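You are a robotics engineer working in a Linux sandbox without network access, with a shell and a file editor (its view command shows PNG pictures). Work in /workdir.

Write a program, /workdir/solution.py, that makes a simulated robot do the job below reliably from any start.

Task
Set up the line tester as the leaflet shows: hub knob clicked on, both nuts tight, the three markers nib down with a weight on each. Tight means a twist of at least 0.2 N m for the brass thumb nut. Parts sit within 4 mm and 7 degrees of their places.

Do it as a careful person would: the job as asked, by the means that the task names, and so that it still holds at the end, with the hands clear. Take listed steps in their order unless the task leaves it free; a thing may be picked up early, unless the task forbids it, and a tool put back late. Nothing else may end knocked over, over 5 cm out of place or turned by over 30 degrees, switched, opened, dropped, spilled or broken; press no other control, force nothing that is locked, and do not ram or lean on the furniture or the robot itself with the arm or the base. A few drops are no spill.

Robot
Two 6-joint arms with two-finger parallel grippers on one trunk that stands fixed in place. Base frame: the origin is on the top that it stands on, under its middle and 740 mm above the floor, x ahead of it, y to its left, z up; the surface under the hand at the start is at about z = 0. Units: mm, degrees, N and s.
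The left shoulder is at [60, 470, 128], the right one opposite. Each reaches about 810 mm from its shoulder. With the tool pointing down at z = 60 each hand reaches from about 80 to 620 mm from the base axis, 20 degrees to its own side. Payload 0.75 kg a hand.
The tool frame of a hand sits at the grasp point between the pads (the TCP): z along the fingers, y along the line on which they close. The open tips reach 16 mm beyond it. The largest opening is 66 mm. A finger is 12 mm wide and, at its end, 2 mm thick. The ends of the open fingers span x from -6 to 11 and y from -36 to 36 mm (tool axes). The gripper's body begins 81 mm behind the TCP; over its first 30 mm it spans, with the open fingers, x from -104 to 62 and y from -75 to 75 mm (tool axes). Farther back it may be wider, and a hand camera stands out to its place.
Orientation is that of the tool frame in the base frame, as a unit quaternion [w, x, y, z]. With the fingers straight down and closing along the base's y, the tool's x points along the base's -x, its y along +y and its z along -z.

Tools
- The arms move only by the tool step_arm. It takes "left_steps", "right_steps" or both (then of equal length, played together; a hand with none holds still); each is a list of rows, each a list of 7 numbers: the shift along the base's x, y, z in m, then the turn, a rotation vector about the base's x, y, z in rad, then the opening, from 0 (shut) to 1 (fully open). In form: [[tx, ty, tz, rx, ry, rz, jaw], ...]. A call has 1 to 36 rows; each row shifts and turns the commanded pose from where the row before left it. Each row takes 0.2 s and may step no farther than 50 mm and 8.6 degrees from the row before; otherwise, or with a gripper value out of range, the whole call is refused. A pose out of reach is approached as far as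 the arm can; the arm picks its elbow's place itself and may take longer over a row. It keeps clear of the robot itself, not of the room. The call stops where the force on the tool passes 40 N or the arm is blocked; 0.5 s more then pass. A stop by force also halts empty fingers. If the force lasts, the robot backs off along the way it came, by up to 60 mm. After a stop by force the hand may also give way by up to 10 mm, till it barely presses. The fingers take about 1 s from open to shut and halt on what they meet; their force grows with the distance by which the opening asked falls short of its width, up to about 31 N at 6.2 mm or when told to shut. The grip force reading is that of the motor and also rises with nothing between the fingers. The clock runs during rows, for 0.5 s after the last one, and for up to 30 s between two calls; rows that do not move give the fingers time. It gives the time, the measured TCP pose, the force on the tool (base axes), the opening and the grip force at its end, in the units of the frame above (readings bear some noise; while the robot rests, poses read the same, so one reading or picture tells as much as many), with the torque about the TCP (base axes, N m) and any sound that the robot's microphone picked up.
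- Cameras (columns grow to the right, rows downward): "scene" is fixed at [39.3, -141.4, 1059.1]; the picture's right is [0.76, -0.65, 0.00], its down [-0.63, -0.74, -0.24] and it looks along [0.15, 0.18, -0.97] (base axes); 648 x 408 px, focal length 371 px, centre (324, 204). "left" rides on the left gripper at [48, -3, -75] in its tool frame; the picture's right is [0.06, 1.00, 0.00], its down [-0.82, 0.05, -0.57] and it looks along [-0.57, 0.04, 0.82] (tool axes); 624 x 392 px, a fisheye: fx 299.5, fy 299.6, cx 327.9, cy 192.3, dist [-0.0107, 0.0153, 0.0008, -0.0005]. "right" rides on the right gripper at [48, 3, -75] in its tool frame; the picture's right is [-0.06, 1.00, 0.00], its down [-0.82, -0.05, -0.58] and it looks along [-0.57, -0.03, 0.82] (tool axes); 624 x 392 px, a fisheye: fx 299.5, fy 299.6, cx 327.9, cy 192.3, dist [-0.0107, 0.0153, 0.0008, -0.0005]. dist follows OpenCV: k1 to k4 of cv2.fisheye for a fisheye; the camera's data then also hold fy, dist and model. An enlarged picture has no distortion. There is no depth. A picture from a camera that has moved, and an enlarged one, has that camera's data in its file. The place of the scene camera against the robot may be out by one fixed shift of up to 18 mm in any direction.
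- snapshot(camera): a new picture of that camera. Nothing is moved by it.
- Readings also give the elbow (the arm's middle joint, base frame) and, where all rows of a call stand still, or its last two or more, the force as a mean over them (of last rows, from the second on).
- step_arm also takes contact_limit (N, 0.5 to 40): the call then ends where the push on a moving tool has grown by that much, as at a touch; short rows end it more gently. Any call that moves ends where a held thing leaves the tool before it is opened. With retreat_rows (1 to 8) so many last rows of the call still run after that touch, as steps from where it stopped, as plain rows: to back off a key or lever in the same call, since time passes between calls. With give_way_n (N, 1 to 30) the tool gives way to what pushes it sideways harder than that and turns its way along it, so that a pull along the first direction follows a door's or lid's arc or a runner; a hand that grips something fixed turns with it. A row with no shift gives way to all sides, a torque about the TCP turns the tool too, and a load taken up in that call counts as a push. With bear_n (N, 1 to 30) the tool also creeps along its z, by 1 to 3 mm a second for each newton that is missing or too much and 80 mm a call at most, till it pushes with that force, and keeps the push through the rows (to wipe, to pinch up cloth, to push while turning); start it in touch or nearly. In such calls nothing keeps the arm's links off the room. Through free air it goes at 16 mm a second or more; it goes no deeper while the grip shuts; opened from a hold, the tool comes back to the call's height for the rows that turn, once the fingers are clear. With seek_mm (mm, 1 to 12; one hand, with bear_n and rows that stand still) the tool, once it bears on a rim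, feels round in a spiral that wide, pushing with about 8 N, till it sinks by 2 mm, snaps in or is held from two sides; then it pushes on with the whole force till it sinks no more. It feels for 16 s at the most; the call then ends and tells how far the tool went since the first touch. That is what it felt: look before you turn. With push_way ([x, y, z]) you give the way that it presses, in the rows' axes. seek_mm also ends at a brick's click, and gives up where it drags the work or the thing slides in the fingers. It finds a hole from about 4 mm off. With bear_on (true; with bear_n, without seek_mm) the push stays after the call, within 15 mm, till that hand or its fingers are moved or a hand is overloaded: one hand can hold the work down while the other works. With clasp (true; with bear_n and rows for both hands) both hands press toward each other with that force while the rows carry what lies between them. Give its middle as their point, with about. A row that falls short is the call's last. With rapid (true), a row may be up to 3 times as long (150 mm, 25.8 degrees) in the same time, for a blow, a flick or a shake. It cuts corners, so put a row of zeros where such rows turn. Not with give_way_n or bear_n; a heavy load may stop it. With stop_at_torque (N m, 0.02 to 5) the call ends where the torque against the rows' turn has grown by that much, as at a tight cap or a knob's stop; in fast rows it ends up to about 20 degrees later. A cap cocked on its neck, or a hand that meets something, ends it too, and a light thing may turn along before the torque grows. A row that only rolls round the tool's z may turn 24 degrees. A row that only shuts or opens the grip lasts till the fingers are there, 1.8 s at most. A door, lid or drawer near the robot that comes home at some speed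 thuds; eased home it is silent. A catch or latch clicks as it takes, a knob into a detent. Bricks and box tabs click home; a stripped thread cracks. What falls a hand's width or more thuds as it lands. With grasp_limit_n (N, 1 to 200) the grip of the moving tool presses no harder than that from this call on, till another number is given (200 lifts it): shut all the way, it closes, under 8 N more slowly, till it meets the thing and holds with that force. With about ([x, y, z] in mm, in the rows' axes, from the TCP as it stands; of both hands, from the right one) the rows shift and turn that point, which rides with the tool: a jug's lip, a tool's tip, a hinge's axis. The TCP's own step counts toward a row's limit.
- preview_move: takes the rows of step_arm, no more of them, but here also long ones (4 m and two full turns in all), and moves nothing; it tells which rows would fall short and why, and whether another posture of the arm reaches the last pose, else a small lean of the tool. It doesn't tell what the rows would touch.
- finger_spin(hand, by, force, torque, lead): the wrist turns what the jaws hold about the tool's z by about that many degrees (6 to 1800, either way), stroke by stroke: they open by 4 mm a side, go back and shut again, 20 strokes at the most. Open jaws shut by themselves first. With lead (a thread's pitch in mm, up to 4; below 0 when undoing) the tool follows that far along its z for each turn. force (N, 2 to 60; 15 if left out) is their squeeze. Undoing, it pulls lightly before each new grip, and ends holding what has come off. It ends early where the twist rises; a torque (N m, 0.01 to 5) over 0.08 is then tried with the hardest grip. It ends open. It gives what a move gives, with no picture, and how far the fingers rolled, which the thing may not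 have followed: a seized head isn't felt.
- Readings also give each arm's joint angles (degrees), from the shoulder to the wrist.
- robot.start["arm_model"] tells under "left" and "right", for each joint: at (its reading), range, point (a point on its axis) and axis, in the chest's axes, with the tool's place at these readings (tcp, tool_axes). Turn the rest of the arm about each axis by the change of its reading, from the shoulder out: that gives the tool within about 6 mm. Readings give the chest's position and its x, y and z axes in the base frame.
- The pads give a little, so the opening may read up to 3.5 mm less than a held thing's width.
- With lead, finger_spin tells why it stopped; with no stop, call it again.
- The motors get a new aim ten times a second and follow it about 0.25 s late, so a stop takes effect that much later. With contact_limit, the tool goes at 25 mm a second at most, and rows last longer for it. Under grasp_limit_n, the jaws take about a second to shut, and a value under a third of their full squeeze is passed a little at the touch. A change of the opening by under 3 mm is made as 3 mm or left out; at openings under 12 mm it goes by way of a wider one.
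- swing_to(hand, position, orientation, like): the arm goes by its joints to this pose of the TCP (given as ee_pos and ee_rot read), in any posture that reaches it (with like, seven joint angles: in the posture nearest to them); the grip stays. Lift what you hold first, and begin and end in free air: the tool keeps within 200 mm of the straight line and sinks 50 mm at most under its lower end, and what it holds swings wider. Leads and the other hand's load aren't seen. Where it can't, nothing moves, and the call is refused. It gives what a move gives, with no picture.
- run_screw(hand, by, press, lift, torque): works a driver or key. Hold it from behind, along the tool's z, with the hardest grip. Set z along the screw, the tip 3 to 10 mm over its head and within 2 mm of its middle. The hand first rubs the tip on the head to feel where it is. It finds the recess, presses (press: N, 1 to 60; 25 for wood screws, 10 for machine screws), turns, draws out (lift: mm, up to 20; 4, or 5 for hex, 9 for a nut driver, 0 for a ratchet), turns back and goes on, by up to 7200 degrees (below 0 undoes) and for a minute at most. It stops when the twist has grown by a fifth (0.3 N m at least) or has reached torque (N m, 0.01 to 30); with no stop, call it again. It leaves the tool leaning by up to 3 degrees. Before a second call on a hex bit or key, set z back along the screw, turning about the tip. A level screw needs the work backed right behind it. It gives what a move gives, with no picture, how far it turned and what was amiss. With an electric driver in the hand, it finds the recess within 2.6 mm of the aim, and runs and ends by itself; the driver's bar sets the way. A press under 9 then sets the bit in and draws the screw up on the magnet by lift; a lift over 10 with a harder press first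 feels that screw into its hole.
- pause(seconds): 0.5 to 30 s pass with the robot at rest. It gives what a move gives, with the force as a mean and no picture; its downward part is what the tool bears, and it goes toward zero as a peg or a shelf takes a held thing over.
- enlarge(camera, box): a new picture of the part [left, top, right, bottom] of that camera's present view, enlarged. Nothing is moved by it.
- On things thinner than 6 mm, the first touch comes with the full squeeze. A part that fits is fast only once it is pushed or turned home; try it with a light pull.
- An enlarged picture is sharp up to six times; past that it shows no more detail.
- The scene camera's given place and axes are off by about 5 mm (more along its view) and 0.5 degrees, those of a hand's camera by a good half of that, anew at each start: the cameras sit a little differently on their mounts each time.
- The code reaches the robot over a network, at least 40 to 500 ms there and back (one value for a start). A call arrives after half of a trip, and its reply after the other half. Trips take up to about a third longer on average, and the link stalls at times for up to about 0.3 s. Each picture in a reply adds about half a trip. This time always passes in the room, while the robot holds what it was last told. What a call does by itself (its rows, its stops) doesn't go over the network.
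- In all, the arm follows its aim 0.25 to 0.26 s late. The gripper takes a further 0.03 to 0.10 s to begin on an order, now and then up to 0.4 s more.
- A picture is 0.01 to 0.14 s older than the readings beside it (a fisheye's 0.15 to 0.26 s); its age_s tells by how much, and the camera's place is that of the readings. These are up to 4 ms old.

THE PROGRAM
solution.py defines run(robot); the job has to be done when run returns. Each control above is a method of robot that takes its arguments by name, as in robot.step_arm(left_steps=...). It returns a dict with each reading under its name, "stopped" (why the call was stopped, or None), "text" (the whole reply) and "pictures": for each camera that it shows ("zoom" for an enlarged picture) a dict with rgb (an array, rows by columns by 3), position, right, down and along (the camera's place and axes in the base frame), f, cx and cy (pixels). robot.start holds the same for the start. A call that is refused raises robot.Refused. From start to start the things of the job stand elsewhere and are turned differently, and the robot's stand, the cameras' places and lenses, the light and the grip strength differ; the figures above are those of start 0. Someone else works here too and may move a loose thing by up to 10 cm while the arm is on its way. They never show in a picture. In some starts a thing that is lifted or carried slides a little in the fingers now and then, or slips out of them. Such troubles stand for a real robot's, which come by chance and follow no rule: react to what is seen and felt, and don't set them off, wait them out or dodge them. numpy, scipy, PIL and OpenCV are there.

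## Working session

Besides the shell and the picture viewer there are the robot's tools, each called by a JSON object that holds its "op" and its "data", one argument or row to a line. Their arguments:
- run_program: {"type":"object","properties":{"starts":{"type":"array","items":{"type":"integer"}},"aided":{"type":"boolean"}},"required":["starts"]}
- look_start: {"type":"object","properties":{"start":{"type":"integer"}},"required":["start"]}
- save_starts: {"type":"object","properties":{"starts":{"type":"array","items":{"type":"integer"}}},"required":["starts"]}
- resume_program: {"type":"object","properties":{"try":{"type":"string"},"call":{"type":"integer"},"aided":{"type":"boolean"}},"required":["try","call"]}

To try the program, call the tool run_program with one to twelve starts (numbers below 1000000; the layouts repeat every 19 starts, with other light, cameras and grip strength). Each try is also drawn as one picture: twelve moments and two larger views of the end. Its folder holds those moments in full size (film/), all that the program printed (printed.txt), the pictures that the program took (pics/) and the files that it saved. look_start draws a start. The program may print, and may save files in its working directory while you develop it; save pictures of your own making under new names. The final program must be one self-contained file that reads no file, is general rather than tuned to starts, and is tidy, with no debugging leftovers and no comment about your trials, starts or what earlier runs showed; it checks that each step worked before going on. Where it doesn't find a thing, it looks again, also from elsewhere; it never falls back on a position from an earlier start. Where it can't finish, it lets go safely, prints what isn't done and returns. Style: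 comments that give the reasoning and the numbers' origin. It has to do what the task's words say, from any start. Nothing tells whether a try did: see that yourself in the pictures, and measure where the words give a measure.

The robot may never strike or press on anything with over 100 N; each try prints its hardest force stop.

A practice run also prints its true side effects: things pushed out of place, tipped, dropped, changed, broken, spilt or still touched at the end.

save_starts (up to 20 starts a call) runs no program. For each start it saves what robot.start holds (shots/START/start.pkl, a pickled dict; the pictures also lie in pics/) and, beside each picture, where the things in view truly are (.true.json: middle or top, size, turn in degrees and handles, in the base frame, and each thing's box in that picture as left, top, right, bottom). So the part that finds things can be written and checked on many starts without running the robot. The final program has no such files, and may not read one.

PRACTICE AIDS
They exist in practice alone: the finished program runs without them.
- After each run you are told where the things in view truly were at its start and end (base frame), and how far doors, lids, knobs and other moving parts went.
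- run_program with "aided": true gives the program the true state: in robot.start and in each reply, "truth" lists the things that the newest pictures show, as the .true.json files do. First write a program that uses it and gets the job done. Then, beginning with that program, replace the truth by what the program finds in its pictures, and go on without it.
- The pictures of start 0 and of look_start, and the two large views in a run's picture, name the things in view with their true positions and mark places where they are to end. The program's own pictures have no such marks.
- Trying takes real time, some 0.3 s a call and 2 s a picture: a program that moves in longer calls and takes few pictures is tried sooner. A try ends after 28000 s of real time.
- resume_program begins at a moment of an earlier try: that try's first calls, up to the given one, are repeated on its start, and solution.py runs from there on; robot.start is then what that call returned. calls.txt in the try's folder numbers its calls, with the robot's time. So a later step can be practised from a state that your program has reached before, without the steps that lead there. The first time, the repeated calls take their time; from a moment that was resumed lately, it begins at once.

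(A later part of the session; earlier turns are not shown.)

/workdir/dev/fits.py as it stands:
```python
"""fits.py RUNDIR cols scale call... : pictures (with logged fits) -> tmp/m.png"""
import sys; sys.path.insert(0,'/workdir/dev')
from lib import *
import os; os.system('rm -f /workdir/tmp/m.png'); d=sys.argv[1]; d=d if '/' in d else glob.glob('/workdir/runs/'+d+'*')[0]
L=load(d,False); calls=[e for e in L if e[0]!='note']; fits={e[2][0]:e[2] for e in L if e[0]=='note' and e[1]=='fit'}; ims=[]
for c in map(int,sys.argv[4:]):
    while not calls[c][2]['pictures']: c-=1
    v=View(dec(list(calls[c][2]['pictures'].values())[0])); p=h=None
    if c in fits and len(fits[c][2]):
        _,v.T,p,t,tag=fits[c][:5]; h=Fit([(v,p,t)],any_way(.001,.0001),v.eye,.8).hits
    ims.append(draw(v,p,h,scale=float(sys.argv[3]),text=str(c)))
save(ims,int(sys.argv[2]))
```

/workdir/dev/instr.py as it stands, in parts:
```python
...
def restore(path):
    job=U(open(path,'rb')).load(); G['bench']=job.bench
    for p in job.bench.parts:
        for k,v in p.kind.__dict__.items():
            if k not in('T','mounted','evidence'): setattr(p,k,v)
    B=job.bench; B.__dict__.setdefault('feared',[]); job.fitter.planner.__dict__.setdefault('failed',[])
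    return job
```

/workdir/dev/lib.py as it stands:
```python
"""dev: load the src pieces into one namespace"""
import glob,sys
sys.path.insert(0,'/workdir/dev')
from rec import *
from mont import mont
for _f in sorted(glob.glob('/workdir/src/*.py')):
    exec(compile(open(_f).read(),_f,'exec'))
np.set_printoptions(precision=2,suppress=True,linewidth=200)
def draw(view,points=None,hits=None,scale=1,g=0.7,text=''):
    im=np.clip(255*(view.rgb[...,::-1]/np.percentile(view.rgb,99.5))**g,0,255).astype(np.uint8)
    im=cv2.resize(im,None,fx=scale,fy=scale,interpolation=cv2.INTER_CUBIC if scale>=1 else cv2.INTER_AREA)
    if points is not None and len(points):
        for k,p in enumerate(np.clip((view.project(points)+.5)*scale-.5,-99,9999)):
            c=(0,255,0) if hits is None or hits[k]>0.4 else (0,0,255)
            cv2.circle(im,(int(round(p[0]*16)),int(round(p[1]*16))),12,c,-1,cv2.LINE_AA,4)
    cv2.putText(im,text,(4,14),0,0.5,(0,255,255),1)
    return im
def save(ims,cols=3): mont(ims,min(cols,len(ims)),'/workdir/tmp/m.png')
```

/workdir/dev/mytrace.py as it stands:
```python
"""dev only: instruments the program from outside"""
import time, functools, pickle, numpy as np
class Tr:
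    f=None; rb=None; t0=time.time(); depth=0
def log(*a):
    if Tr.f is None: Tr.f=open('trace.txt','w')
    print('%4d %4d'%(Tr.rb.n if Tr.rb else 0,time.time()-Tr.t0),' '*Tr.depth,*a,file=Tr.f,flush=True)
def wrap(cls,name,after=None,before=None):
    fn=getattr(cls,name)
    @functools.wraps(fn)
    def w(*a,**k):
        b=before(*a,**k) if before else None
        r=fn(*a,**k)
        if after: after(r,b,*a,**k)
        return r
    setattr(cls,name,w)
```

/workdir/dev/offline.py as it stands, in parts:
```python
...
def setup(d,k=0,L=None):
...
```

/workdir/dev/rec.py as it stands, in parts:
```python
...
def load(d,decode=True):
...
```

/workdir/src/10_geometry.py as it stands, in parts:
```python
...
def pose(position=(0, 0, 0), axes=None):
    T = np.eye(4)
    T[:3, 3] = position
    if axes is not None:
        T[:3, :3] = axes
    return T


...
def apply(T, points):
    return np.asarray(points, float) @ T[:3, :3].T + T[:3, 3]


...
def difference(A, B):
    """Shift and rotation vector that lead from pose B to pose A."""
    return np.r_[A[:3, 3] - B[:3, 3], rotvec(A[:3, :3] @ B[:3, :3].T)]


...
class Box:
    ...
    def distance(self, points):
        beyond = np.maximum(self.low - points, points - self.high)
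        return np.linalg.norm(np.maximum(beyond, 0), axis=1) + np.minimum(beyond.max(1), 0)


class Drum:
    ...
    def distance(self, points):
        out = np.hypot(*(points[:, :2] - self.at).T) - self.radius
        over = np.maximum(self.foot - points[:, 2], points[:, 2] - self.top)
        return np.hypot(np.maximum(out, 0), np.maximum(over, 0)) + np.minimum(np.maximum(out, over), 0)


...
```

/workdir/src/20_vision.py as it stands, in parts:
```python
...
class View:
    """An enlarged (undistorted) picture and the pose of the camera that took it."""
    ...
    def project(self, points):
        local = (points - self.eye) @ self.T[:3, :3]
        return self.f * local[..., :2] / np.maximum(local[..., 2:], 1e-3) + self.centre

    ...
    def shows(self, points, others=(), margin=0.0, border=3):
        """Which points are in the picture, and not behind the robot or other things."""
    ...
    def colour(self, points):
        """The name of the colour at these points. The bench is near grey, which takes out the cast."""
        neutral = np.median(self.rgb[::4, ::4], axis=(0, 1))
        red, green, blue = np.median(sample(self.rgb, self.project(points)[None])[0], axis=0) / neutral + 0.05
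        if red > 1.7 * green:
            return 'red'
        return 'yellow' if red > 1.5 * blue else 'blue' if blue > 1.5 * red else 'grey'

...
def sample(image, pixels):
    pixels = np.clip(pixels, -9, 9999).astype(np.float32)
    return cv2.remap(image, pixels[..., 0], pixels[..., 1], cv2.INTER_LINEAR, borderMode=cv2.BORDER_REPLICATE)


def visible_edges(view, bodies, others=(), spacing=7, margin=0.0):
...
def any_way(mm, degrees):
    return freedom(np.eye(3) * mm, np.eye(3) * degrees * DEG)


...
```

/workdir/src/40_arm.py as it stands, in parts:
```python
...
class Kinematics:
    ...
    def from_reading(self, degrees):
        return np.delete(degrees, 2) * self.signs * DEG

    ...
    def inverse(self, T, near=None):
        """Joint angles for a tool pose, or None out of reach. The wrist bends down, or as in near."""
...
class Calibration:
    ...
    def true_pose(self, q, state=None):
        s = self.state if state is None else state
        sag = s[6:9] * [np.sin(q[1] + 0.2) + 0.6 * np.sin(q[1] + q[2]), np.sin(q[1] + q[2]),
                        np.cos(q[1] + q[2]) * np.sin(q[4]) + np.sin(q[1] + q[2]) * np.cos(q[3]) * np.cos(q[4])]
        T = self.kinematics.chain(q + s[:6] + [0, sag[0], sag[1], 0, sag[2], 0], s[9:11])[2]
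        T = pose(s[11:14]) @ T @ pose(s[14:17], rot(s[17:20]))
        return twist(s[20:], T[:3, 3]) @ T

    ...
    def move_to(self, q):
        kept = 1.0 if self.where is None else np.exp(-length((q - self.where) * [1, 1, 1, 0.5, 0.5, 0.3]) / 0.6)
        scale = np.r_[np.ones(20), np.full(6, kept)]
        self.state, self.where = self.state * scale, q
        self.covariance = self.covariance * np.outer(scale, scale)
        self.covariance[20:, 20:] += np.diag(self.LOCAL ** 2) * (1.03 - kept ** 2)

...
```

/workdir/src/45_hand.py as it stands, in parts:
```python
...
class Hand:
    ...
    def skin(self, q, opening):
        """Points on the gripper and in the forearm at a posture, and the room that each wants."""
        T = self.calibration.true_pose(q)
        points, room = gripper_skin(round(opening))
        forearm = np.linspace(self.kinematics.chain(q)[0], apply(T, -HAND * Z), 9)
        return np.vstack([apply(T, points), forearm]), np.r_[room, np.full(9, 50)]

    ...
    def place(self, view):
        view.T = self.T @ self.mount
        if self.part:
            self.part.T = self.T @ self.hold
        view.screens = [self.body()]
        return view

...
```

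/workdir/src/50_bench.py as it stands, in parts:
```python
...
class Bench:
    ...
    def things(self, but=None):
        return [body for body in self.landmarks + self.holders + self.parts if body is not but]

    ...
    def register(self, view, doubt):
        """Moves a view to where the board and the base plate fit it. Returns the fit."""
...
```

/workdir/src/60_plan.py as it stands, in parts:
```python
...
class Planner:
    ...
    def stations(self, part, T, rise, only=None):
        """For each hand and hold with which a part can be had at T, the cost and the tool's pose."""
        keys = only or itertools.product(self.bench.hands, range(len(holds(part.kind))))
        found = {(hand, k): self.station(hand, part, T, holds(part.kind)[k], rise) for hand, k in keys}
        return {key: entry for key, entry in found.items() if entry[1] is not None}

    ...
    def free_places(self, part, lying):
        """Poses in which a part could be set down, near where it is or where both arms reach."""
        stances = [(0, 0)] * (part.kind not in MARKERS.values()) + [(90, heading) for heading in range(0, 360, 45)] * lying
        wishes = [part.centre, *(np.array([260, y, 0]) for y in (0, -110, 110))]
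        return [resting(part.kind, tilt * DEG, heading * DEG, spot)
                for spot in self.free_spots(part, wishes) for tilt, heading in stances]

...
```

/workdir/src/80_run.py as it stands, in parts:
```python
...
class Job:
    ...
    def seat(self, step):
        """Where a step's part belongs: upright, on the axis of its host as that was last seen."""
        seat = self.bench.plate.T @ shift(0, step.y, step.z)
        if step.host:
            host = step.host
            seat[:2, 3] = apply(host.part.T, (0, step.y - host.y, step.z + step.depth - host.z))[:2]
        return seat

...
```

```bash
cd /workdir && grep -n "STEP" runs/016_start8/trace.txt | awk '{printf "%s:%s ", $2,$5}'; echo; grep PARTS runs/016_start8/trace.txt | grep -o "^ *[0-9]*\|mark[^;]*\|missing.*" | tr '\n' ' '; echo; awk '/STEP 1 /{n++} n==1' runs/016_start8/trace.txt | grep -v "found" | cut -c1-4,11-170 | head -24; awk '/STEP 2 /{n++} n==1' runs/016_start8/trace.txt | grep -v "found" | cut -c1-4,11-170 | head -36
```

```text
121:1 252:1 391:1 418:2 577:2 728:2 897:2 919:3 950:4 995:5 2472:sleeve 2578:bridge 2624:nut 2974:nut 3396:bush 3479:bush 3552:bush 3705:black 3772:blue 3844:red 4057:red 4300:red 4539:red 
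 121 mark [-91,336,81] t1 e78 mark [-91,275,81] t1 e71 mark [-91,215,82] t1 e63 missing []  252 mark [-91,216,83] t1 e80 mark [-91,275,81] t1 e66 mark [-91,335,81] t0 e35 missing []  391 mark [-91,216,82] t1 e72 mark [-91,334,82] t1 e44 mark [-91,275,82] t1 e53 | missing []  577 mark [-91,216,82] t1 e71 mark [-91,336,82] t1 e50 mark [-91,276,82] t0 e47 missing []  728 mark [-91,216,82] t1 e84 mark [-91,276,82] t1 e68 mark [-91,335,81] t1 e26 missing []  897 mark [-91,216,82] t1 e58 mark [-91,336,82] t1 e38 missing ['red marker'] 1550 missing ['red marker'] 1681 missing ['red marker'] 1811 missing ['red marker'] 
 121 STEP 1 bearing ring
 121  leg bearing ring cost 9.4 right alpha 30 tool tilt 1 seat
 125   measure 0.92/144 moved [-1.6 0.4 0.5] bearing ring rig[143.4 -197.5 10.0] t28.5 (err[-0.6 -0.5 -1.0] true t31)
 126      appr [-0.4 -0.2 -0.9 -0.2 -0.0 -0.1]
 127      glide [2.8 0.3 3.9 0.2 -0.4 -0.3] F [1.8 1.3 3.7]
 128      glide [2.8 -1.3 -0.4 0.1 -0.3 -0.3] F [15.5 11.2 -1.7]
 129      jaw 0 30.4 34.0
 130      glide [-0.8 -1.3 -6.0 -0.4 0.5 -0.1] F [0.4 0.2 -5.5]
 131   hold 0.95/131 w 30.4 moved [0.8 -0.1 0.0] [-0.2 1.9 -0.1] bearing ring rig[143.4 -198.7 43.5] t27.6 (err[-0.6 -0.7 -0.5] true t29)
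 132    plate 0.97/139 [0.3 0.3 0.2] MOVED
 132 TROUBLE the bearing ring sits too far askew in the fingers
 132 RECOVER
 134   hold 0.95/130 w 30.4 moved [-0.0 -0.0 0.1] [-0.2 0.7 -0.1] bearing ring rig[144.1 -196.3 32.8] t27.8 (err[-0.9 -0.3 -1.2] true t30)
 135      appr [-0.7 -0.3 1.4 0.0 -0.0 0.0]
 136      glide [1.4 1.2 3.1 0.3 -0.1 0.0] F [0.0 -0.2 3.9]
 136   lower True [1.4 1.3 0.1] calls 1
 136   put tool tilt 1 q [  37   49   52    3   78 -142]
 137      jaw 42 41.5 0.1
 138      glide [-0.4 -1.2 -6.5 0.0 0.7 -0.4] F [1.0 1.1 -5.1]
 139   measure 0.95/138 moved [0.2 0.5 -0.4] bearing ring rig[145.0 -195.7 9.7] t28.4 (err[-1.0 -0.7 -1.3] true t27)
 140      glide [-0.6 -1.5 -3.0 0.1 0.5 -0.6] F [-1.7 -1.1 -4.6]
 143    plate 0.97/140 [0.3 0.3 0.2] 
 145    reg 0.86/310 [0.1 0.7 -0.0] [-0.1 -0.0 0.0]
 150    reg 0.86/270 [0.7 -0.2 0.3] [0.0 -0.0 0.2]
 418 STEP 2 turntable
 418  leg turntable cost 6.0 left alpha 0 tool tilt 0 seat
 422   measure 0.79/118 moved [0.6 -2.7 0.6] turntable rig[42.5 266.8 23.7] t0.3 (err[0.5 -3.2 -0.3] true t0)
 423      appr [0.8 0.5 -1.0 0.1 -0.0 0.2]
 424      glide [-0.5 -0.3 -1.1 -0.0 0.1 -0.1] F [0.7 -0.5 3.3]
 425      jaw 0 15.4 33.3
 426      glide [-3.3 0.1 -5.2 0.2 0.9 0.1] F [1.1 0.1 -8.8]
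 427   hold 0.92/85 w 15.4 moved [-0.8 0.1 -0.4] [-0.0 -0.7 -0.0] turntable rig[39.8 267.1 55.3] t0.5 (err[0.8 -2.9 -0.7] true t0)
 428    plate 0.89/63 [0.2 -0.0 -0.1] MOVED
 431    reg None [0.0 0.0 -0.0] [0.0 0.0 0.0]
 432   hold 0.87/87 w 15.4 moved [-0.1 0.0 -0.0] [0.0 0.0 -0.0] turntable rig[-1.5 1.2 70.3] t0.6 (err[-1.5 -2.8 3.3] true t1)
 433      appr [-1.0 0.6 -2.9 0.3 0.0 -0.1]
 434      appr [1.1 0.0 1.1 -0.2 -0.1 -0.0]
 435      appr [0.6 0.4 0.2 -0.1 -0.1 0.0]
 436      appr [0.4 -0.3 -0.6 0.0 -0.1 0.0]
 437      glide [-1.6 -3.0 7.2 -0.5 -0.3 -0.4] F [1.9 -3.1 15.1]
 440   lower False [-0.9 -3.5 4.1] calls 4
 441      glide [-3.6 0.2 -8.6 0.9 1.1 0.2] F [1.4 -2.4 -7.5]
 443    reg None [0.0 0.0 0.0] [0.0 0.0 0.0]
 444   hold 0.88/80 w 15.4 moved [-0.0 0.0 -0.2] [-0.0 0.8 -0.0] turntable rig[-3.6 0.5 67.0] t2.1 (err[-1.6 -3.5 3.0] true t2)
 445      appr [-0.6 0.5 -3.1 0.5 0.3 0.1]
 446      appr [1.8 2.0 -0.8 -0.0 0.1 0.1]
 447      appr [-1.6 -2.0 1.2 -0.2 0.1 -0.1]
 448      appr [-0.3 0.4 -1.0 0.1 0.1 -0.0]
 449      glide [-1.6 -3.0 7.2 -0.6 -0.1 -0.4] F [2.0 -3.6 13.1]
 452   lower False [-0.9 -3.7 4.1] calls 4
 453      glide [-2.6 0.1 -7.7 0.8 0.7 0.2] F [1.5 -2.5 -8.6]
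 455    reg None [0.0 -0.0 0.0] [0.0 0.0 0.0]
 456   hold 0.82/77 w 15.4 moved [-0.0 -0.0 -0.1] [0.0 0.6 -0.0] turntable rig[-0.8 0.3 69.6] t1.2 (err[-0.8 -2.7 3.6] true t1)
 457      appr [-0.0 0.0 -1.0 0.0 0.0 0.1]
 458      appr [-0.6 -0.5 -1.5 0.2 0.1 -0.1]
 459      appr [1.4 -0.1 -0.9 -0.1 0.1 0.1]
 460      appr [1.1 1.6 -0.5 0.1 -0.1 0.1]
 461      appr [-1.2 0.2 1.2 -0.1 -0.2 0.0]
 462      appr [0.8 -0.6 0.5 0.1 0.2 -0.1]
 463      appr [0.3 -0.7 0.2 0.1 0.2 -0.1]
```

```bash
cd /workdir && awk '$1<125' runs/016_start8/trace.txt | grep "reg\|fingers\|tester" | cut -c1-4,11-170 | sed -n '1p;9,18p' ; awk '$1>800 && $1<898' runs/016_start8/trace.txt | grep -v "reg"| cut -c1-4,11-200 | grep -v PARTS | head -12; cat > tmp/n.py <<'E'
from offline import *
import glob
for d in sorted(glob.glob('/workdir/runs/01[56]*')):
    L=load(d,False); B,views,truth=setup(d,0,L); s=''
    for name,hole in zip(('blue','black','red'),BLOCK_HOLES):
        part=MARKERS[name].at(B.frame@pose(hole)); c=part.solids[0].hulls[0]; pts=apply(part.T,.7*c+.3*c.mean(0))
        for v in views:
            if v.shows(pts).all():
                neutral=np.median(v.rgb[::4,::4],axis=(0,1)); x=np.median(sample(v.rgb,v.project(pts)[None])[0],axis=0)/neutral+.05
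                s+=' %s%.1f/%.1f'%(v.colour(pts)[0],x[0]/x[1],x[2]/x[0])
        s+=' |'
    print(d[-8:],s)
E
dev/py tmp/n.py
```

```text
   5 tester 0.76 [356.7 79.4 0.0]
  41    reg 0.91/183 [0.8 0.7 0.3] [-0.3 0.3 -0.0]
  50    fingers True [0.2 2.3 0.9 0.0 0.0 0.2]
  51    reg 0.71/291 [1.0 4.7 -2.5] [2.3 -4.1 -2.8]
  56    reg 0.76/196 [-1.4 0.3 3.1] [-0.3 -0.2 -0.1]
  61    reg 0.81/237 [-0.5 0.8 0.4] [0.2 -0.4 -0.0]
  66    reg 0.77/284 [-1.2 -0.3 1.8] [0.1 -0.3 0.0]
  71    reg None [0.0 0.0 0.0] [0.0 0.0 0.0]
  76    reg 0.71/196 [-0.7 -0.3 0.5] [0.2 -0.6 0.0]
  81    reg None [-0.0 0.0 0.0] [0.0 0.0 0.0]
  86    reg 0.79/98 [-1.0 -0.7 -19.5] [0.4 1.1 0.1]
 868   found 4 
 868   found 45 
 868  inspect weig [-159,407,12] t90 e34
 877   found 8 weig [-160,399,12] t91 e35; weig [-158,406,12] t91 e32; weig [-159,399,12] t90 e4; weig [-168,406,12] t90 e3
 877  inspect weig [-2,405,12] t89 e15
 887   found 5 weig [-2,403,12] t89 e58; weig [-2,399,12] t92 e27; weig [-2,399,12] t88 e0; weig [-3,392,12] t90 e-2
 887  inspect mark [-91,275,82] t0 e0
 897 STEP 2 turntable
 897  leg turntable cost 6.3 left alpha 0 tool tilt 0 seatTraceback (most recent call last):
  File "/workdir/tmp/n.py", line 6, in <module>
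    part=MARKERS[name].at(B.frame@pose(hole)); c=part.solids[0].hulls[0]; pts=apply(part.T,.7*c+.3*c.mean(0))
         ~~~~~~~^^^^^^
KeyError: 'black'
```

```bash
cd /workdir && sed -i "s/('blue','black','red')/('blue','grey','red')/" tmp/n.py && dev/py tmp/n.py; cat > dev/regs.py <<'E'
"""regs.py RUN ck side calls: wide pictures with the landmarks as the calibration at that checkpoint has them, then registered"""
from offline import *
import mytrace as tr
tr.Tr.rb=None
d='/workdir/runs/'+sys.argv[1]; C=[e for e in load(d,False) if e[0]!='note']; B=instr.restore(d+'/ck_%s.pkl'%sys.argv[2]).bench; h=B.hands[sys.argv[3]=='left']; ims=[]
for c in map(int,sys.argv[4:]):
    v=View(dec(C[c][2]['pictures']['zoom'])); h.q=h.kinematics.inverse(v.T@inv(h.given_mount),h.REST); h.width=66; h.part=None; h.calibration.move_to(h.q); h.place(v); b=v.T
    fit=B.register(v,(h.T[:3,3],any_way(3,1)))
    print(c,fit and (round(fit.share,2),int(fit.count),np.sqrt(np.diag(fit.spread))*instr.S),difference(v.T@inv(h.mount),b@inv(h.mount))*instr.S,h.q/DEG)
    p,t=visible_edges(v,B.landmarks,B.holders+B.parts,margin=1); ims.append(draw(v,p,Fit([(v,p,t)],any_way(.001,.0001),v.eye,.8).hits,.7,text=str(c)))
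save(ims,3)
E
dev/py dev/regs.py 016_start8 0 left 51 56 61 66 71 76
```

```text
5_start0  b0.7/3.2 b0.6/4.7 b0.7/4.0 b0.7/3.6 b0.7/3.5 | g0.9/1.1 g1.0/1.1 g0.9/1.2 g1.0/1.1 g1.0/1.0 | r3.8/0.3 r3.4/0.3 r3.9/0.3 r3.8/0.3 r3.8/0.2 |
_start13  b0.8/3.3 b0.8/2.7 b0.7/4.2 b0.7/4.3 b0.7/4.3 | g1.0/1.1 g1.0/1.0 g1.0/0.9 g1.0/1.1 g1.0/1.1 | r4.1/0.2 r3.0/0.3 r3.3/0.3 r3.3/0.3 |
5_start2  b0.7/3.3 b0.7/4.3 b0.9/2.8 b0.6/4.5 b0.7/4.5 b0.7/4.8 | g1.0/1.0 g1.0/1.2 g0.9/1.1 g1.0/1.1 g1.0/1.3 | r4.0/0.2 |
5_start3  b0.7/3.8 b0.8/3.2 b0.8/3.0 b0.7/4.0 b0.7/3.9 b0.7/4.1 | g1.0/1.1 g1.0/1.0 g1.0/1.0 g1.0/1.1 g1.0/1.2 | r4.0/0.2 r3.6/0.3 |
5_start6  b0.6/4.5 b0.6/4.6 b0.8/3.1 b0.7/3.8 b0.7/3.5 b0.7/3.5 | g1.0/1.1 g1.0/1.1 g1.0/1.2 g1.0/1.0 g1.0/1.1 | r4.1/0.2 r3.0/0.4 r3.7/0.3 r3.1/0.3 |
5_start9  b0.7/4.4 b0.8/2.8 b0.9/2.3 | g1.0/1.1 g1.0/1.1 g1.0/1.0 g1.0/1.0 g1.0/1.1 g1.0/1.1 | r3.9/0.2 r3.6/0.3 r3.2/0.3 r3.7/0.3 r3.4/0.3 |
_start10  b0.7/3.9 b0.7/4.2 b0.8/3.0 b0.7/4.4 b0.7/4.3 b0.7/4.6 | g1.0/1.0 g1.0/1.2 g1.0/1.0 g1.0/1.1 g1.0/1.2 | r4.0/0.2 r3.3/0.3 |
_start15  b0.7/4.6 b0.8/3.0 b0.9/2.2 b0.8/3.1 b0.8/3.2 | g1.0/1.1 g1.0/1.0 g1.0/1.0 g1.0/1.0 | r4.2/0.2 r3.1/0.3 r2.7/0.4 r3.3/0.3 r3.2/0.3 |
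6_start5  b0.7/3.8 b0.9/2.8 b0.7/3.8 b0.6/4.2 | g1.0/1.0 g1.0/1.1 g1.0/1.0 g1.0/1.1 g1.0/1.1 | r3.7/0.3 r3.5/0.3 r3.9/0.2 r3.5/0.3 |
6_start8  b0.7/4.5 b0.8/2.9 b0.9/2.3 b0.7/3.8 b0.7/3.9 b0.7/3.8 | g1.0/1.1 g1.0/0.9 g1.1/1.0 g1.0/1.1 g1.0/1.1 g1.0/1.0 | r4.3/0.2 r3.6/0.3 r3.3/0.3 r4.2/0.2 r4.2/0.2 |
51 (np.float64(0.76), 263, array([0.62, 0.44, 0.49, 0.07, 0.14, 0.06])) [-0.58 -0.58 -1.55  0.15 -0.02  0.04] [-58.9   -6.78  93.32  -0.17  96.45   0.75]
56 (np.float64(0.76), 193, array([0.77, 0.83, 0.66, 0.14, 0.16, 0.08])) [-0.8  -0.85  1.25 -0.02 -0.02 -0.02] [-34.67 -30.09 108.5   -0.14 104.15   1.  ]
61 (np.float64(0.81), 230, array([0.94, 0.53, 0.74, 0.1 , 0.16, 0.07])) [-0.45  0.95  1.2  -0.04 -0.03  0.01] [-10.77 -30.25 108.36   3.11 101.93  82.09]
66 (np.float64(0.79), 256, array([0.57, 0.37, 0.23, 0.06, 0.11, 0.06])) [ 0.61 -0.1  -0.08  0.22  0.1  -0.  ] [-41.26   1.23  79.2    2.95 100.12  81.05]
71 (np.float64(0.57), 100, array([0.84, 1.65, 0.4 , 0.31, 0.17, 0.12])) [-2.06 -7.28  5.04  1.39 -0.32  0.43] [-20.47   6.63  72.19  -0.15 104.52   0.44]
76 (np.float64(0.71), 195, array([0.48, 0.41, 0.26, 0.09, 0.09, 0.06])) [-1.29 -0.97 -0.12  0.28 -0.55  0.04] [-34.02  -2.52  83.55  -2.99  99.3  -81.14]
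```

View /workdir/tmp/m.png

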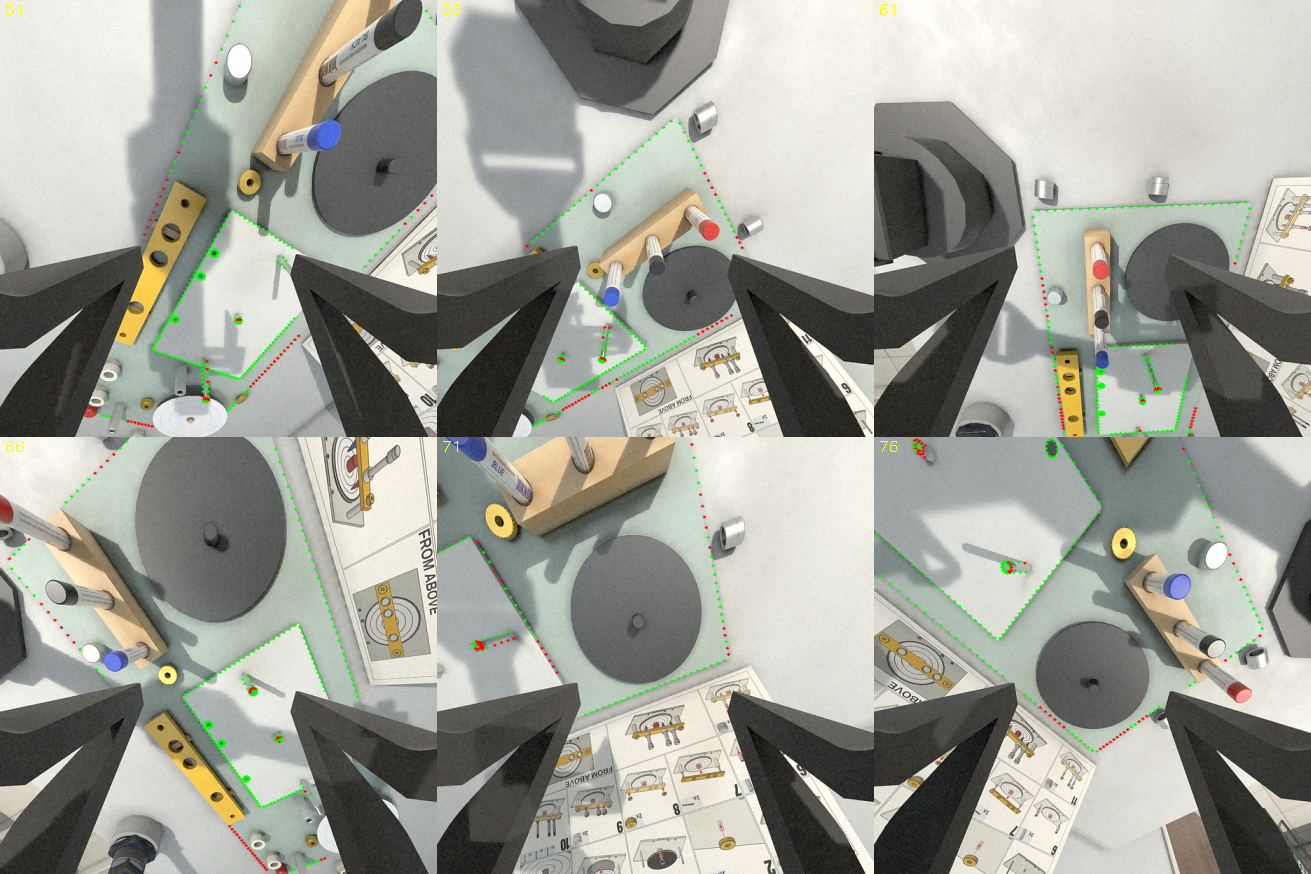

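```bash
cd /workdir && grep -n "STEP" runs/016_start15/trace.txt | awk '{printf "%s:%s ", $2,$5}'; echo; grep PARTS runs/016_start15/trace.txt | grep -o "^ *[0-9]*\|nut[^;]*\|missing.*" | tr '\n' ' '; echo; awk '/STEP 8 /{n++} n>=1' runs/016_start15/trace.txt | grep -v "found\|reg\|roll\|jaw\|PARTS\|inspect\|plate" | cut -c1-4,11-150 | awk '/STEP 8/{p=1} /put tool/{p=0} /STEP 9/{p=1} p' | head -48
```

```text
126:1 153:2 178:3 214:4 257:5 279:6 308:7 337:8 428:9 542:9 700:9 812:9 
 126 nut [81,-166,17] t0 e48 nut [-123,390,13] t38 e65 missing []  542 nut [-123,389,13] t32 e29 missing []  700 nut [-123,389,12] t38 e67 missing []  812 nut [-123,389,12] t38 e64 | missing ['red marker'] 
 337 STEP 8 nut
 337  leg nut cost 7.1 right alpha 0 tool tilt 0 seat
 340   measure 0.75/121 moved [-1.1 0.6 -0.3] nut rig[79.8 -165.6 16.3] t0.3
 341      appr [0.8 0.9 3.3 0.2 -0.3 -0.2]
 342      appr [-0.7 1.9 0.9 0.1 -0.4 0.1]
 343      appr [-0.6 -0.9 0.4 -0.1 -0.1 0.1]
 344      glide [-0.2 -0.3 1.5 0.1 -0.2 0.1] F [1.7 1.3 3.5]
 345      glide [-0.3 -0.8 1.0 -0.1 -0.1 0.1] F [-0.5 -0.1 2.9]
 347      glide [-0.6 -1.4 -6.8 -0.7 0.6 -0.1] F [4.3 3.0 -5.4]
 348   hold 0.93/127 w 24.9 moved [-0.3 -0.0 0.3] [-0.1 1.3 0.0] nut rig[79.4 -166.1 46.7] t2.2
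 352   hold 0.77/130 w 24.9 moved [0.1 0.0 -0.1] [1.1 -1.1 0.0] nut rig[10.0 -96.2 135.6] t2.0
 353      appr [-1.2 0.5 -4.1 -0.3 0.3 0.1]
 354      appr [0.1 0.5 1.8 -0.1 0.0 0.1]
 355      glide [0.1 0.1 3.2 0.2 -0.2 -0.1] F [4.9 6.4 12.0]
 355   lower True [0.1 0.1 0.2] calls 1
 428 STEP 9 nut
 428  leg nut cost inf
 428 TROUBLE no way to take the nut
 428 RECOVER
 429      glide [0.7 -0.8 1.5 -0.2 0.1 -0.2] F [-9.4 -13.6 -6.1]
 542 STEP 9 nut
 542  leg nut cost 22.3 left alpha 30 tool tilt 16 via [-156.0 0.0 9.0] t0
 545   measure 0.82/144 moved [-0.0 1.1 -0.8] nut rig[-122.8 390.2 11.9] t35.6
 546      appr [4.0 -0.4 -0.6 -0.4 -0.0 -0.3]
 547      appr [1.1 -1.6 -0.4 -0.2 -0.3 -0.0]
 548      appr [1.6 0.3 0.2 0.1 -0.0 0.2]
 549      appr [0.2 1.5 -0.6 -0.1 0.1 -0.1]
 550      glide [-0.7 -1.5 0.9 -0.2 0.0 -0.5] F [1.2 0.7 9.3]
 551      glide [-0.9 -2.7 1.5 -0.2 -0.1 -0.3] F [-6.4 -2.5 18.0]
 553      glide [-1.2 -0.4 0.9 0.1 -0.2 -0.1] F [-0.3 -0.1 -5.0]
 554   hold 0.93/132 w 24.4 moved [0.4 0.1 -0.4] [-0.3 0.4 0.2] nut rig[-124.3 390.3 48.3] t35.6
 557   hold 0.95/131 w 24.4 moved [-0.1 0.0 0.1] [-0.1 -0.0 0.0] nut rig[-141.5 -1.6 38.3] t0.2
 558      appr [4.0 2.2 0.9 0.1 0.0 -0.2]
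 559      glide [3.4 -0.2 8.0 -0.2 -0.5 -0.5] F [-2.3 2.1 16.0]
 562   lower False [3.5 -1.9 5.2] calls 4
 563      glide [2.4 3.6 -2.2 0.5 -0.1 0.2] F [-0.2 -0.3 -6.5]
 565   hold 0.95/132 w 24.4 moved [0.0 -0.0 -0.1] [0.0 -0.0 -0.0] nut rig[-142.3 0.6 34.6] t0.4
 566      appr [4.1 0.4 0.2 0.1 0.4 -0.4]
 567      glide [3.3 -2.1 8.2 -0.2 -0.7 -0.2] F [-2.9 3.3 17.5]
 570   lower False [2.6 -1.7 5.5] calls 4
 571      glide [1.5 3.2 -3.5 0.4 -0.1 0.6] F [0.6 0.9 -7.1]
 573   hold 0.93/130 w 24.4 moved [-0.0 0.0 -0.0] [-0.1 -0.1 0.0] nut rig[-142.8 0.5 34.1] t0.5
 574      appr [3.2 -0.1 -0.7 0.2 0.2 0.0]
 575      glide [2.9 -1.7 8.1 -0.4 -0.7 -0.7] F [-3.5 1.9 18.6]
 578   lower False [2.6 -2.8 5.2] calls 4
 579      glide [0.6 3.9 -2.6 0.5 0.0 0.3] F [0.3 0.8 -5.5]
 579 TROUBLE the nut does not go down onto its place
 579 RECOVER
```

```bash
cd /workdir && cat > tmp/n.py <<'E'
from offline import *
import mytrace as tr
tr.Tr.rb=None
d='/workdir/runs/016_start15'; L=load(d,False); C=[e for e in L if e[0]!='note']; job=instr.restore(d+'/ck_8.pkl'); B=job.bench; h=B.hands[1]
q=h.kinematics.from_reading(C[559][2]['left_joint angles']); print(q/DEG)
pts,room=h.skin(q,24)
for b in B.things()+B.furniture:
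    dd=b.distance(pts)
    if dd.min()<25: print(getattr(b,'name',b.centre),dd.min(),apply(inv(h.calibration.true_pose(q)),pts[dd.argmin()]))
nut=[p for p in B.parts if p.kind is NUT and not p.mounted][0]; P=job.fitter.planner
st=P.stations(nut,nut.T,35); print({(k[0].side,k[1]):round(v[0],1) for k,v in st.items()})
for T in P.free_places(nut,False): print(apply(inv(B.frame),T[:3,3]),{(k[0].side,k[1]):round(v[0],1) for k,v in P.stations(nut,T,35).items()})
print(P.stations(nut,job.seat(job.steps[8]),38,[(h,0) for h in B.hands]).keys())
E
dev/py tmp/n.py | sed 's/np.float64//g'; dev/py dev/fits.py 016_start15 3 0.6 545 557 565
```

```text
[-81.5  16.5 114.4  38.9  45.5 -96. ]
[333.25  60.31   4.5 ] 5.255699362488471 [ 8.5 13.7 15.6]
[ 300.    0. -100.] 14.255699362488471 [ 8.5 13.7 15.6]
{}
[-132.  408.    0.] {('left', 4): (4.1), ('left', 6): (5.0), ('left', 10): (5.8), ('left', 64): (2.9), ('left', 66): (2.8), ('left', 68): (2.7), ('left', 70): (3.7)}
[-156.    0.    9.] {('right', 0): (1.8), ('right', 2): (2.1), ('right', 4): (2.7), ('right', 6): (3.6), ('right', 8): (4.4), ('right', 10): (5.0), ('right', 64): (2.9), ('right', 66): (2.4), ('right', 68): (2.2), ('right', 70): (2.0), ('left', 0): (1.7), ('left', 2): (2.4), ('left', 4): (3.1), ('left', 6): (3.6), ('left', 8): (4.1), ('left', 10): (4.5), ('left', 64): (2.5), ('left', 66): (2.3), ('left', 68): (2.3), ('left', 70): (2.0)}
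[ -60. -180.    9.] {('right', 0): (1.5), ('right', 2): (2.0), ('right', 4): (2.8), ('right', 6): (3.5), ('right', 8): (4.2), ('right', 10): (4.8), ('right', 64): (2.5), ('right', 66): (2.2), ('right', 68): (2.0), ('right', 70): (1.8), ('left', 4): (4.3), ('left', 8): (5.0), ('left', 64): (3.5), ('left', 66): (3.0), ('left', 68): (3.4)}
[ -60. -168.    9.] {('right', 0): (1.5), ('right', 2): (2.0), ('right', 4): (2.8), ('right', 6): (3.6), ('right', 8): (4.3), ('right', 10): (4.8), ('right', 64): (2.9), ('right', 66): (2.4), ('right', 68): (2.1), ('right', 70): (1.9), ('left', 4): (4.9), ('left', 8): (6.8), ('left', 64): (5.2), ('left', 66): (4.0), ('left', 68): (4.2)}
dict_keys([(<lib.Hand object at 0x7ff14e0d0550>, 0)])
```

View /workdir/tmp/m.png

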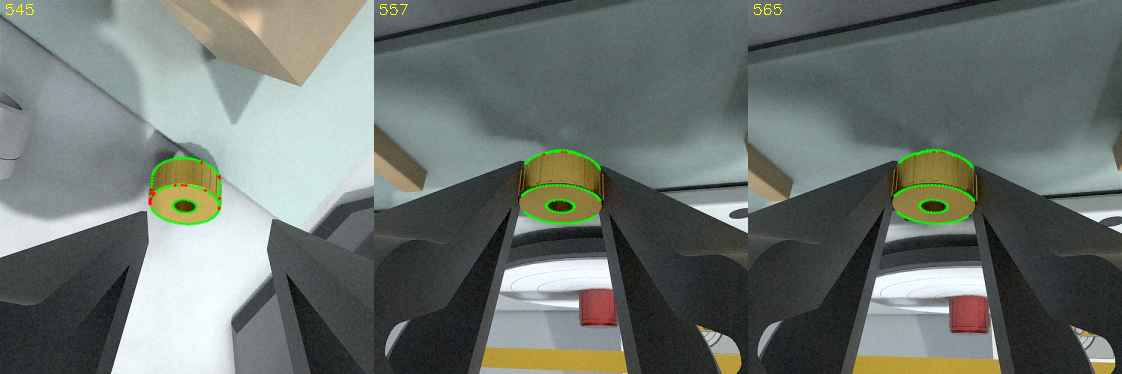

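```bash
cd /workdir && for s in 5 10; do awk '/STEP 16 /{n++} n>=1' runs/016_start$s/trace.txt | grep -v "found\|reg\|roll\|jaw\|PARTS\|inspect\|plate\|appr\|glide\|CHECK\|MOUNTED\|RECOVER" | cut -c1-4,12-150 | sed 's/weight //; s/ true t[0-9]*//; s/moved //'; echo; done
```

```text
 767STEP 16 weight
 767 leg cost 6.5 left alpha 10 tool tilt 10 seat
 770  measure 0.69/140 [0.2 -0.7 1.5] rig[125.9 165.1 20.8] t0.1 (err[-0.1 -0.9 0.8])
 777  hold 0.80/137 w 24.0 [-0.2 0.1 0.3] [-0.0 -0.2 0.0] rig[123.6 165.2 48.6] t0.6 (err[-0.4 -1.8 0.6])
 781  hold 0.77/138 w 24.0 [0.0 -0.0 -0.1] [0.0 0.0 -0.0] rig[8.3 59.4 202.7] t0.4 (err[0.3 -0.6 -0.3])
 782  measure 0.84/70 [-0.7 1.0 0.0] black marker rig[-2.2 74.3 107.5] t1.0 (err[-0.2 0.3 -0.5])
 788  lower True [-0.4 -0.8 -1.8] calls 1
 788  put tool tilt 10 q [-56  26  63   2  80   6]
 791  measure 0.59/134 [0.8 1.0 -1.7] rig[-2.1 75.6 172.9] t0.6 (err[-0.1 -0.4 -0.1])
 792TROUBLE the does not sit in its place
 803  confirm True 41 rig[-1.2 75.7 173.3] t1.6 (err[0.8 -0.3 0.3])
 803STEP 16 weight
 804STEP 17 weight
 804 leg cost 7.9 left alpha 20 tool tilt 20 seat
 806  measure 0.81/136 [1.4 -0.6 2.1] rig[-163.8 357.2 21.4] t0.1 (err[1.2 -0.8 1.4])
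 812  hold 0.82/134 w 23.8 [0.3 0.1 0.2] [-0.1 -0.1 0.0] rig[-164.3 357.7 56.2] t0.1 (err[1.7 -0.3 1.2])
 817  hold 0.81/134 w 23.8 [0.0 -0.0 -0.1] [-0.0 -0.0 0.0] rig[-0.9 24.1 203.2] t0.5 (err[0.1 -0.9 -0.8])
 818  measure 0.88/76 [-1.0 -0.8 -0.3] blue marker rig[-1.7 34.1 107.2] t0.6 (err[0.3 0.1 -0.8])
 822  lower True [-0.7 -0.7 -2.5] calls 1
 822  put tool tilt 20 q [-53  32  55 -14  80  55]
 825  measure 0.78/134 [0.5 0.4 -0.6] rig[-1.8 34.6 172.9] t0.7 (err[0.2 -0.4 -0.1])
 826TROUBLE the does not sit in its place
 837  confirm True 39 rig[-1.4 35.0 173.2] t1.1 (err[0.6 -0.0 0.2])
 837STEP 17 weight
 838STEP 18 weight
 838 leg cost 8.5 left alpha 50 tool tilt 40 seat
 841  measure 0.70/143 [0.6 -2.7 0.6] rig[-80.6 396.6 12.7] t90.2 (err[1.4 -2.4 0.7])
 847  hold 0.71/134 w 23.8 [-0.5 0.2 0.5] [0.1 -0.6 -0.1] rig[-82.2 394.1 48.0] t89.5 (err[0.8 -1.9 -1.0])
 852  hold 0.66/136 w 23.8 [0.1 -0.2 -0.1] [0.1 -0.1 -0.1] rig[1.9 -55.1 208.7] t0.4 (err[1.9 -1.1 -0.3])
 853  measure 0.88/105 [-1.0 0.1 0.7] red marker rig[-1.9 -54.7 108.2] t2.0 (err[0.1 0.3 -0.8])
 857  lower True [-0.2 -0.4 -0.5] calls 1
 857  put tool tilt 49 q [-73  32  65  44  49 -58]
 860  measure 0.63/125 [0.4 0.8 -3.2] rig[0.6 -54.9 173.2] t0.8 (err[0.6 0.1 0.2])
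 861cpu 154.681795299

 666STEP 16 weight
 666 leg cost 6.4 left alpha 20 tool tilt 20 seat
 670  measure 0.88/106 [0.5 -0.2 -0.1] rig[10.4 176.6 19.1] t0.1 (err[0.4 -0.4 -0.9])
 677  hold 0.73/126 w 23.9 [0.4 0.1 -0.2] [-0.1 0.7 -0.0] rig[9.8 178.6 52.2] t0.9 (err[-0.2 -0.4 -0.8])
 681  hold 0.86/124 w 23.9 [-0.1 -0.1 0.0] [0.2 -0.5 0.1] rig[-3.1 102.3 204.9] t1.0 (err[-0.1 0.3 -0.1])
 682  measure 0.98/51 [0.7 -0.9 -0.3] black marker rig[-0.1 73.9 107.1] t2.1 (err[-0.1 -1.1 -0.9])
 686  lower True [-1.1 -0.4 -3.5] calls 1
 686  put tool tilt 20 q [ -50   21   73  -14   72 -136]
 689  measure 0.79/112 [-1.2 -0.2 1.4] rig[-3.9 75.5 173.8] t0.4 (err[0.1 -0.5 0.8])
 690STEP 17 weight
 690 leg cost 7.2 left alpha 20 tool tilt 20 seat
 693  measure 0.68/136 [0.6 -0.3 0.4] rig[124.5 134.5 19.7] t0.2 (err[0.5 -0.5 -0.3])
 700  hold 0.76/134 w 23.9 [-0.3 0.1 0.4] [-0.0 -0.3 0.0] rig[122.9 135.5 46.9] t0.7 (err[0.9 -0.5 -0.1])
 704  hold 0.77/134 w 23.9 [0.1 0.0 -0.1] [-0.0 0.2 0.0] rig[4.9 23.7 203.7] t0.6 (err[-0.1 -0.3 -0.3])
 705  measure 0.88/78 [-1.3 -1.1 -0.4] blue marker rig[-0.5 34.1 107.0] t1.7 (err[-0.5 0.1 -1.0])
 710  lower True [0.3 0.5 -2.5] calls 1
 710  put tool tilt 19 q [-57  27  62  -1  71   4]
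 713  measure 0.63/135 [-0.3 -0.3 -0.0] rig[1.2 33.1 173.2] t0.5 (err[0.2 0.1 0.2])
 714STEP 18 weight
 714 leg cost 6.7 left alpha 40 tool tilt 16 seat
 717  measure 0.72/134 [1.3 0.5 0.8] rig[-186.6 387.1 13.7] t24.8 (err[1.4 -1.9 -1.3])
 723  hold 0.72/137 w 23.9 [-0.1 0.1 0.2] [0.0 0.1 0.0] rig[-186.6 386.7 50.1] t25.3 (err[1.4 -1.3 -0.9])
 728  hold 0.78/137 w 23.9 [0.0 -0.1 -0.0] [0.1 0.0 0.1] rig[-17.9 -35.8 207.5] t0.6 (err[0.1 0.2 0.5])
 729  measure 0.66/22 [-0.0 0.0 -0.5] red marker rig[-0.2 -54.8 106.9] t2.4 (err[-0.2 0.2 -2.1])
 732  lower True [-0.1 -0.0 -1.9] calls 1
 732  put tool tilt 41 q [-66  30  65  18  48 152]
 735  measure 0.71/124 [1.5 0.4 -1.1] rig[3.8 -55.3 172.6] t0.7 (err[0.8 -0.3 -0.4])
 736TROUBLE the does not sit in its place
 748  confirm True 40 rig[3.0 -54.8 172.8] t2.1 (err[0.0 0.2 -0.2])
 748STEP 18 weight
 748 leg cost 6.0 right alpha 10 tool tilt 8 seat
 750  measure 0.63/136 [-0.0 -0.5 0.2] rig[3.0 -55.3 172.9] t2.1 (err[-0.0 -0.3 -0.1])
 758  hold 0.62/139 w 23.9 [-0.0 -0.1 -0.5] [-0.2 0.0 0.0] rig[2.6 -56.4 204.2] t2.4 (err[-0.4 -0.4 -0.8])
 762  hold 0.63/138 w 23.9 [0.0 -0.0 -0.1] [0.1 -0.1 -0.0] rig[11.1 -39.6 207.0] t0.6 (err[-0.9 0.4 0.0])
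 763  measure 0.73/69 [0.1 -0.8 0.5] red marker rig[-0.1 -55.7 108.0] t2.2 (err[-1.1 0.3 -0.0])
 768  lower True [0.7 -0.1 -3.0] calls 1
 768  put tool tilt 11 q [51 18 73  3 77 -7]
 771  measure 0.59/137 [-0.1 -0.3 -0.1] rig[3.0 -56.8 173.7] t0.6 (err[0.0 0.2 0.7])
 772TROUBLE the does not sit in its place
 783  confirm True 36 rig[3.1 -56.2 172.9] t2.2 (err[0.1 0.8 -0.1])
 783STEP 18 weight
 783 leg cost 6.1 right alpha 10 tool tilt 12 seat
 785  measure 0.68/130 [-0.4 -0.5 0.3] rig[2.6 -56.7 173.2] t2.2 (err[-0.4 0.3 0.2])
 792  hold 0.62/142 w 24.2 [-0.4 -0.1 -0.3] [0.0 0.2 0.0] rig[2.5 -56.9 209.7] t2.4 (err[-0.5 0.1 -0.3])
 797  hold 0.79/142 w 24.2 [-0.1 0.0 0.1] [-0.1 0.0 -0.0] rig[-22.5 -59.8 204.7] t0.2 (err[-0.5 -0.8 -0.3])
 798  measure 0.83/56 [0.3 -0.6 0.5] red marker rig[0.2 -55.5 108.0] t2.4 (err[0.2 0.5 0.0])
 803  lower True [0.4 -0.1 -2.3] calls 1
 803  put tool tilt 10 q [  54   19   73   -5   80 -138]
 806  measure 0.56/128 [1.0 0.3 -1.0] rig[3.4 -57.7 173.4] t0.3 (err[-0.6 -0.7 0.4])
 807TROUBLE the does not sit in its place
 819  confirm True 36 rig[3.5 -57.1 172.9] t2.8 (err[-0.5 -0.1 -0.1])
 819STEP 18 weight
 819 leg cost 6.1 right alpha 10 tool tilt 13 seat
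 821  measure 0.66/132 [-0.4 -0.1 0.3] rig[3.1 -57.3 173.2] t2.8 (err[-0.9 -0.3 0.2])
 830  hold 0.64/143 w 23.9 [-0.1 -0.1 -0.5] [0.3 0.2 0.0] rig[3.5 -58.1 211.0] t3.1 (err[-0.5 -0.1 -0.0])
 834  hold 0.74/141 w 23.9 [0.0 0.0 -0.0] [0.1 0.1 0.0] rig[2.5 -79.9 205.3] t0.3 (err[-0.5 -0.9 -0.7])
 835  measure 0.82/56 [0.1 -1.8 -0.2] red marker rig[-0.1 -56.7 107.3] t2.5 (err[-0.1 -0.7 -0.7])
 841  lower True [0.5 0.7 -2.6] calls 1
 841  put tool tilt 10 q [ 49  19  73   7  79 141]
 844  measure 0.38/132 [0.0 0.0 0.0] rig[2.6 -58.1 173.4] t0.4 (err[-1.4 -0.1 0.4])
 844TROUBLE the is not where it was put
 844cpu 131.936576911
```

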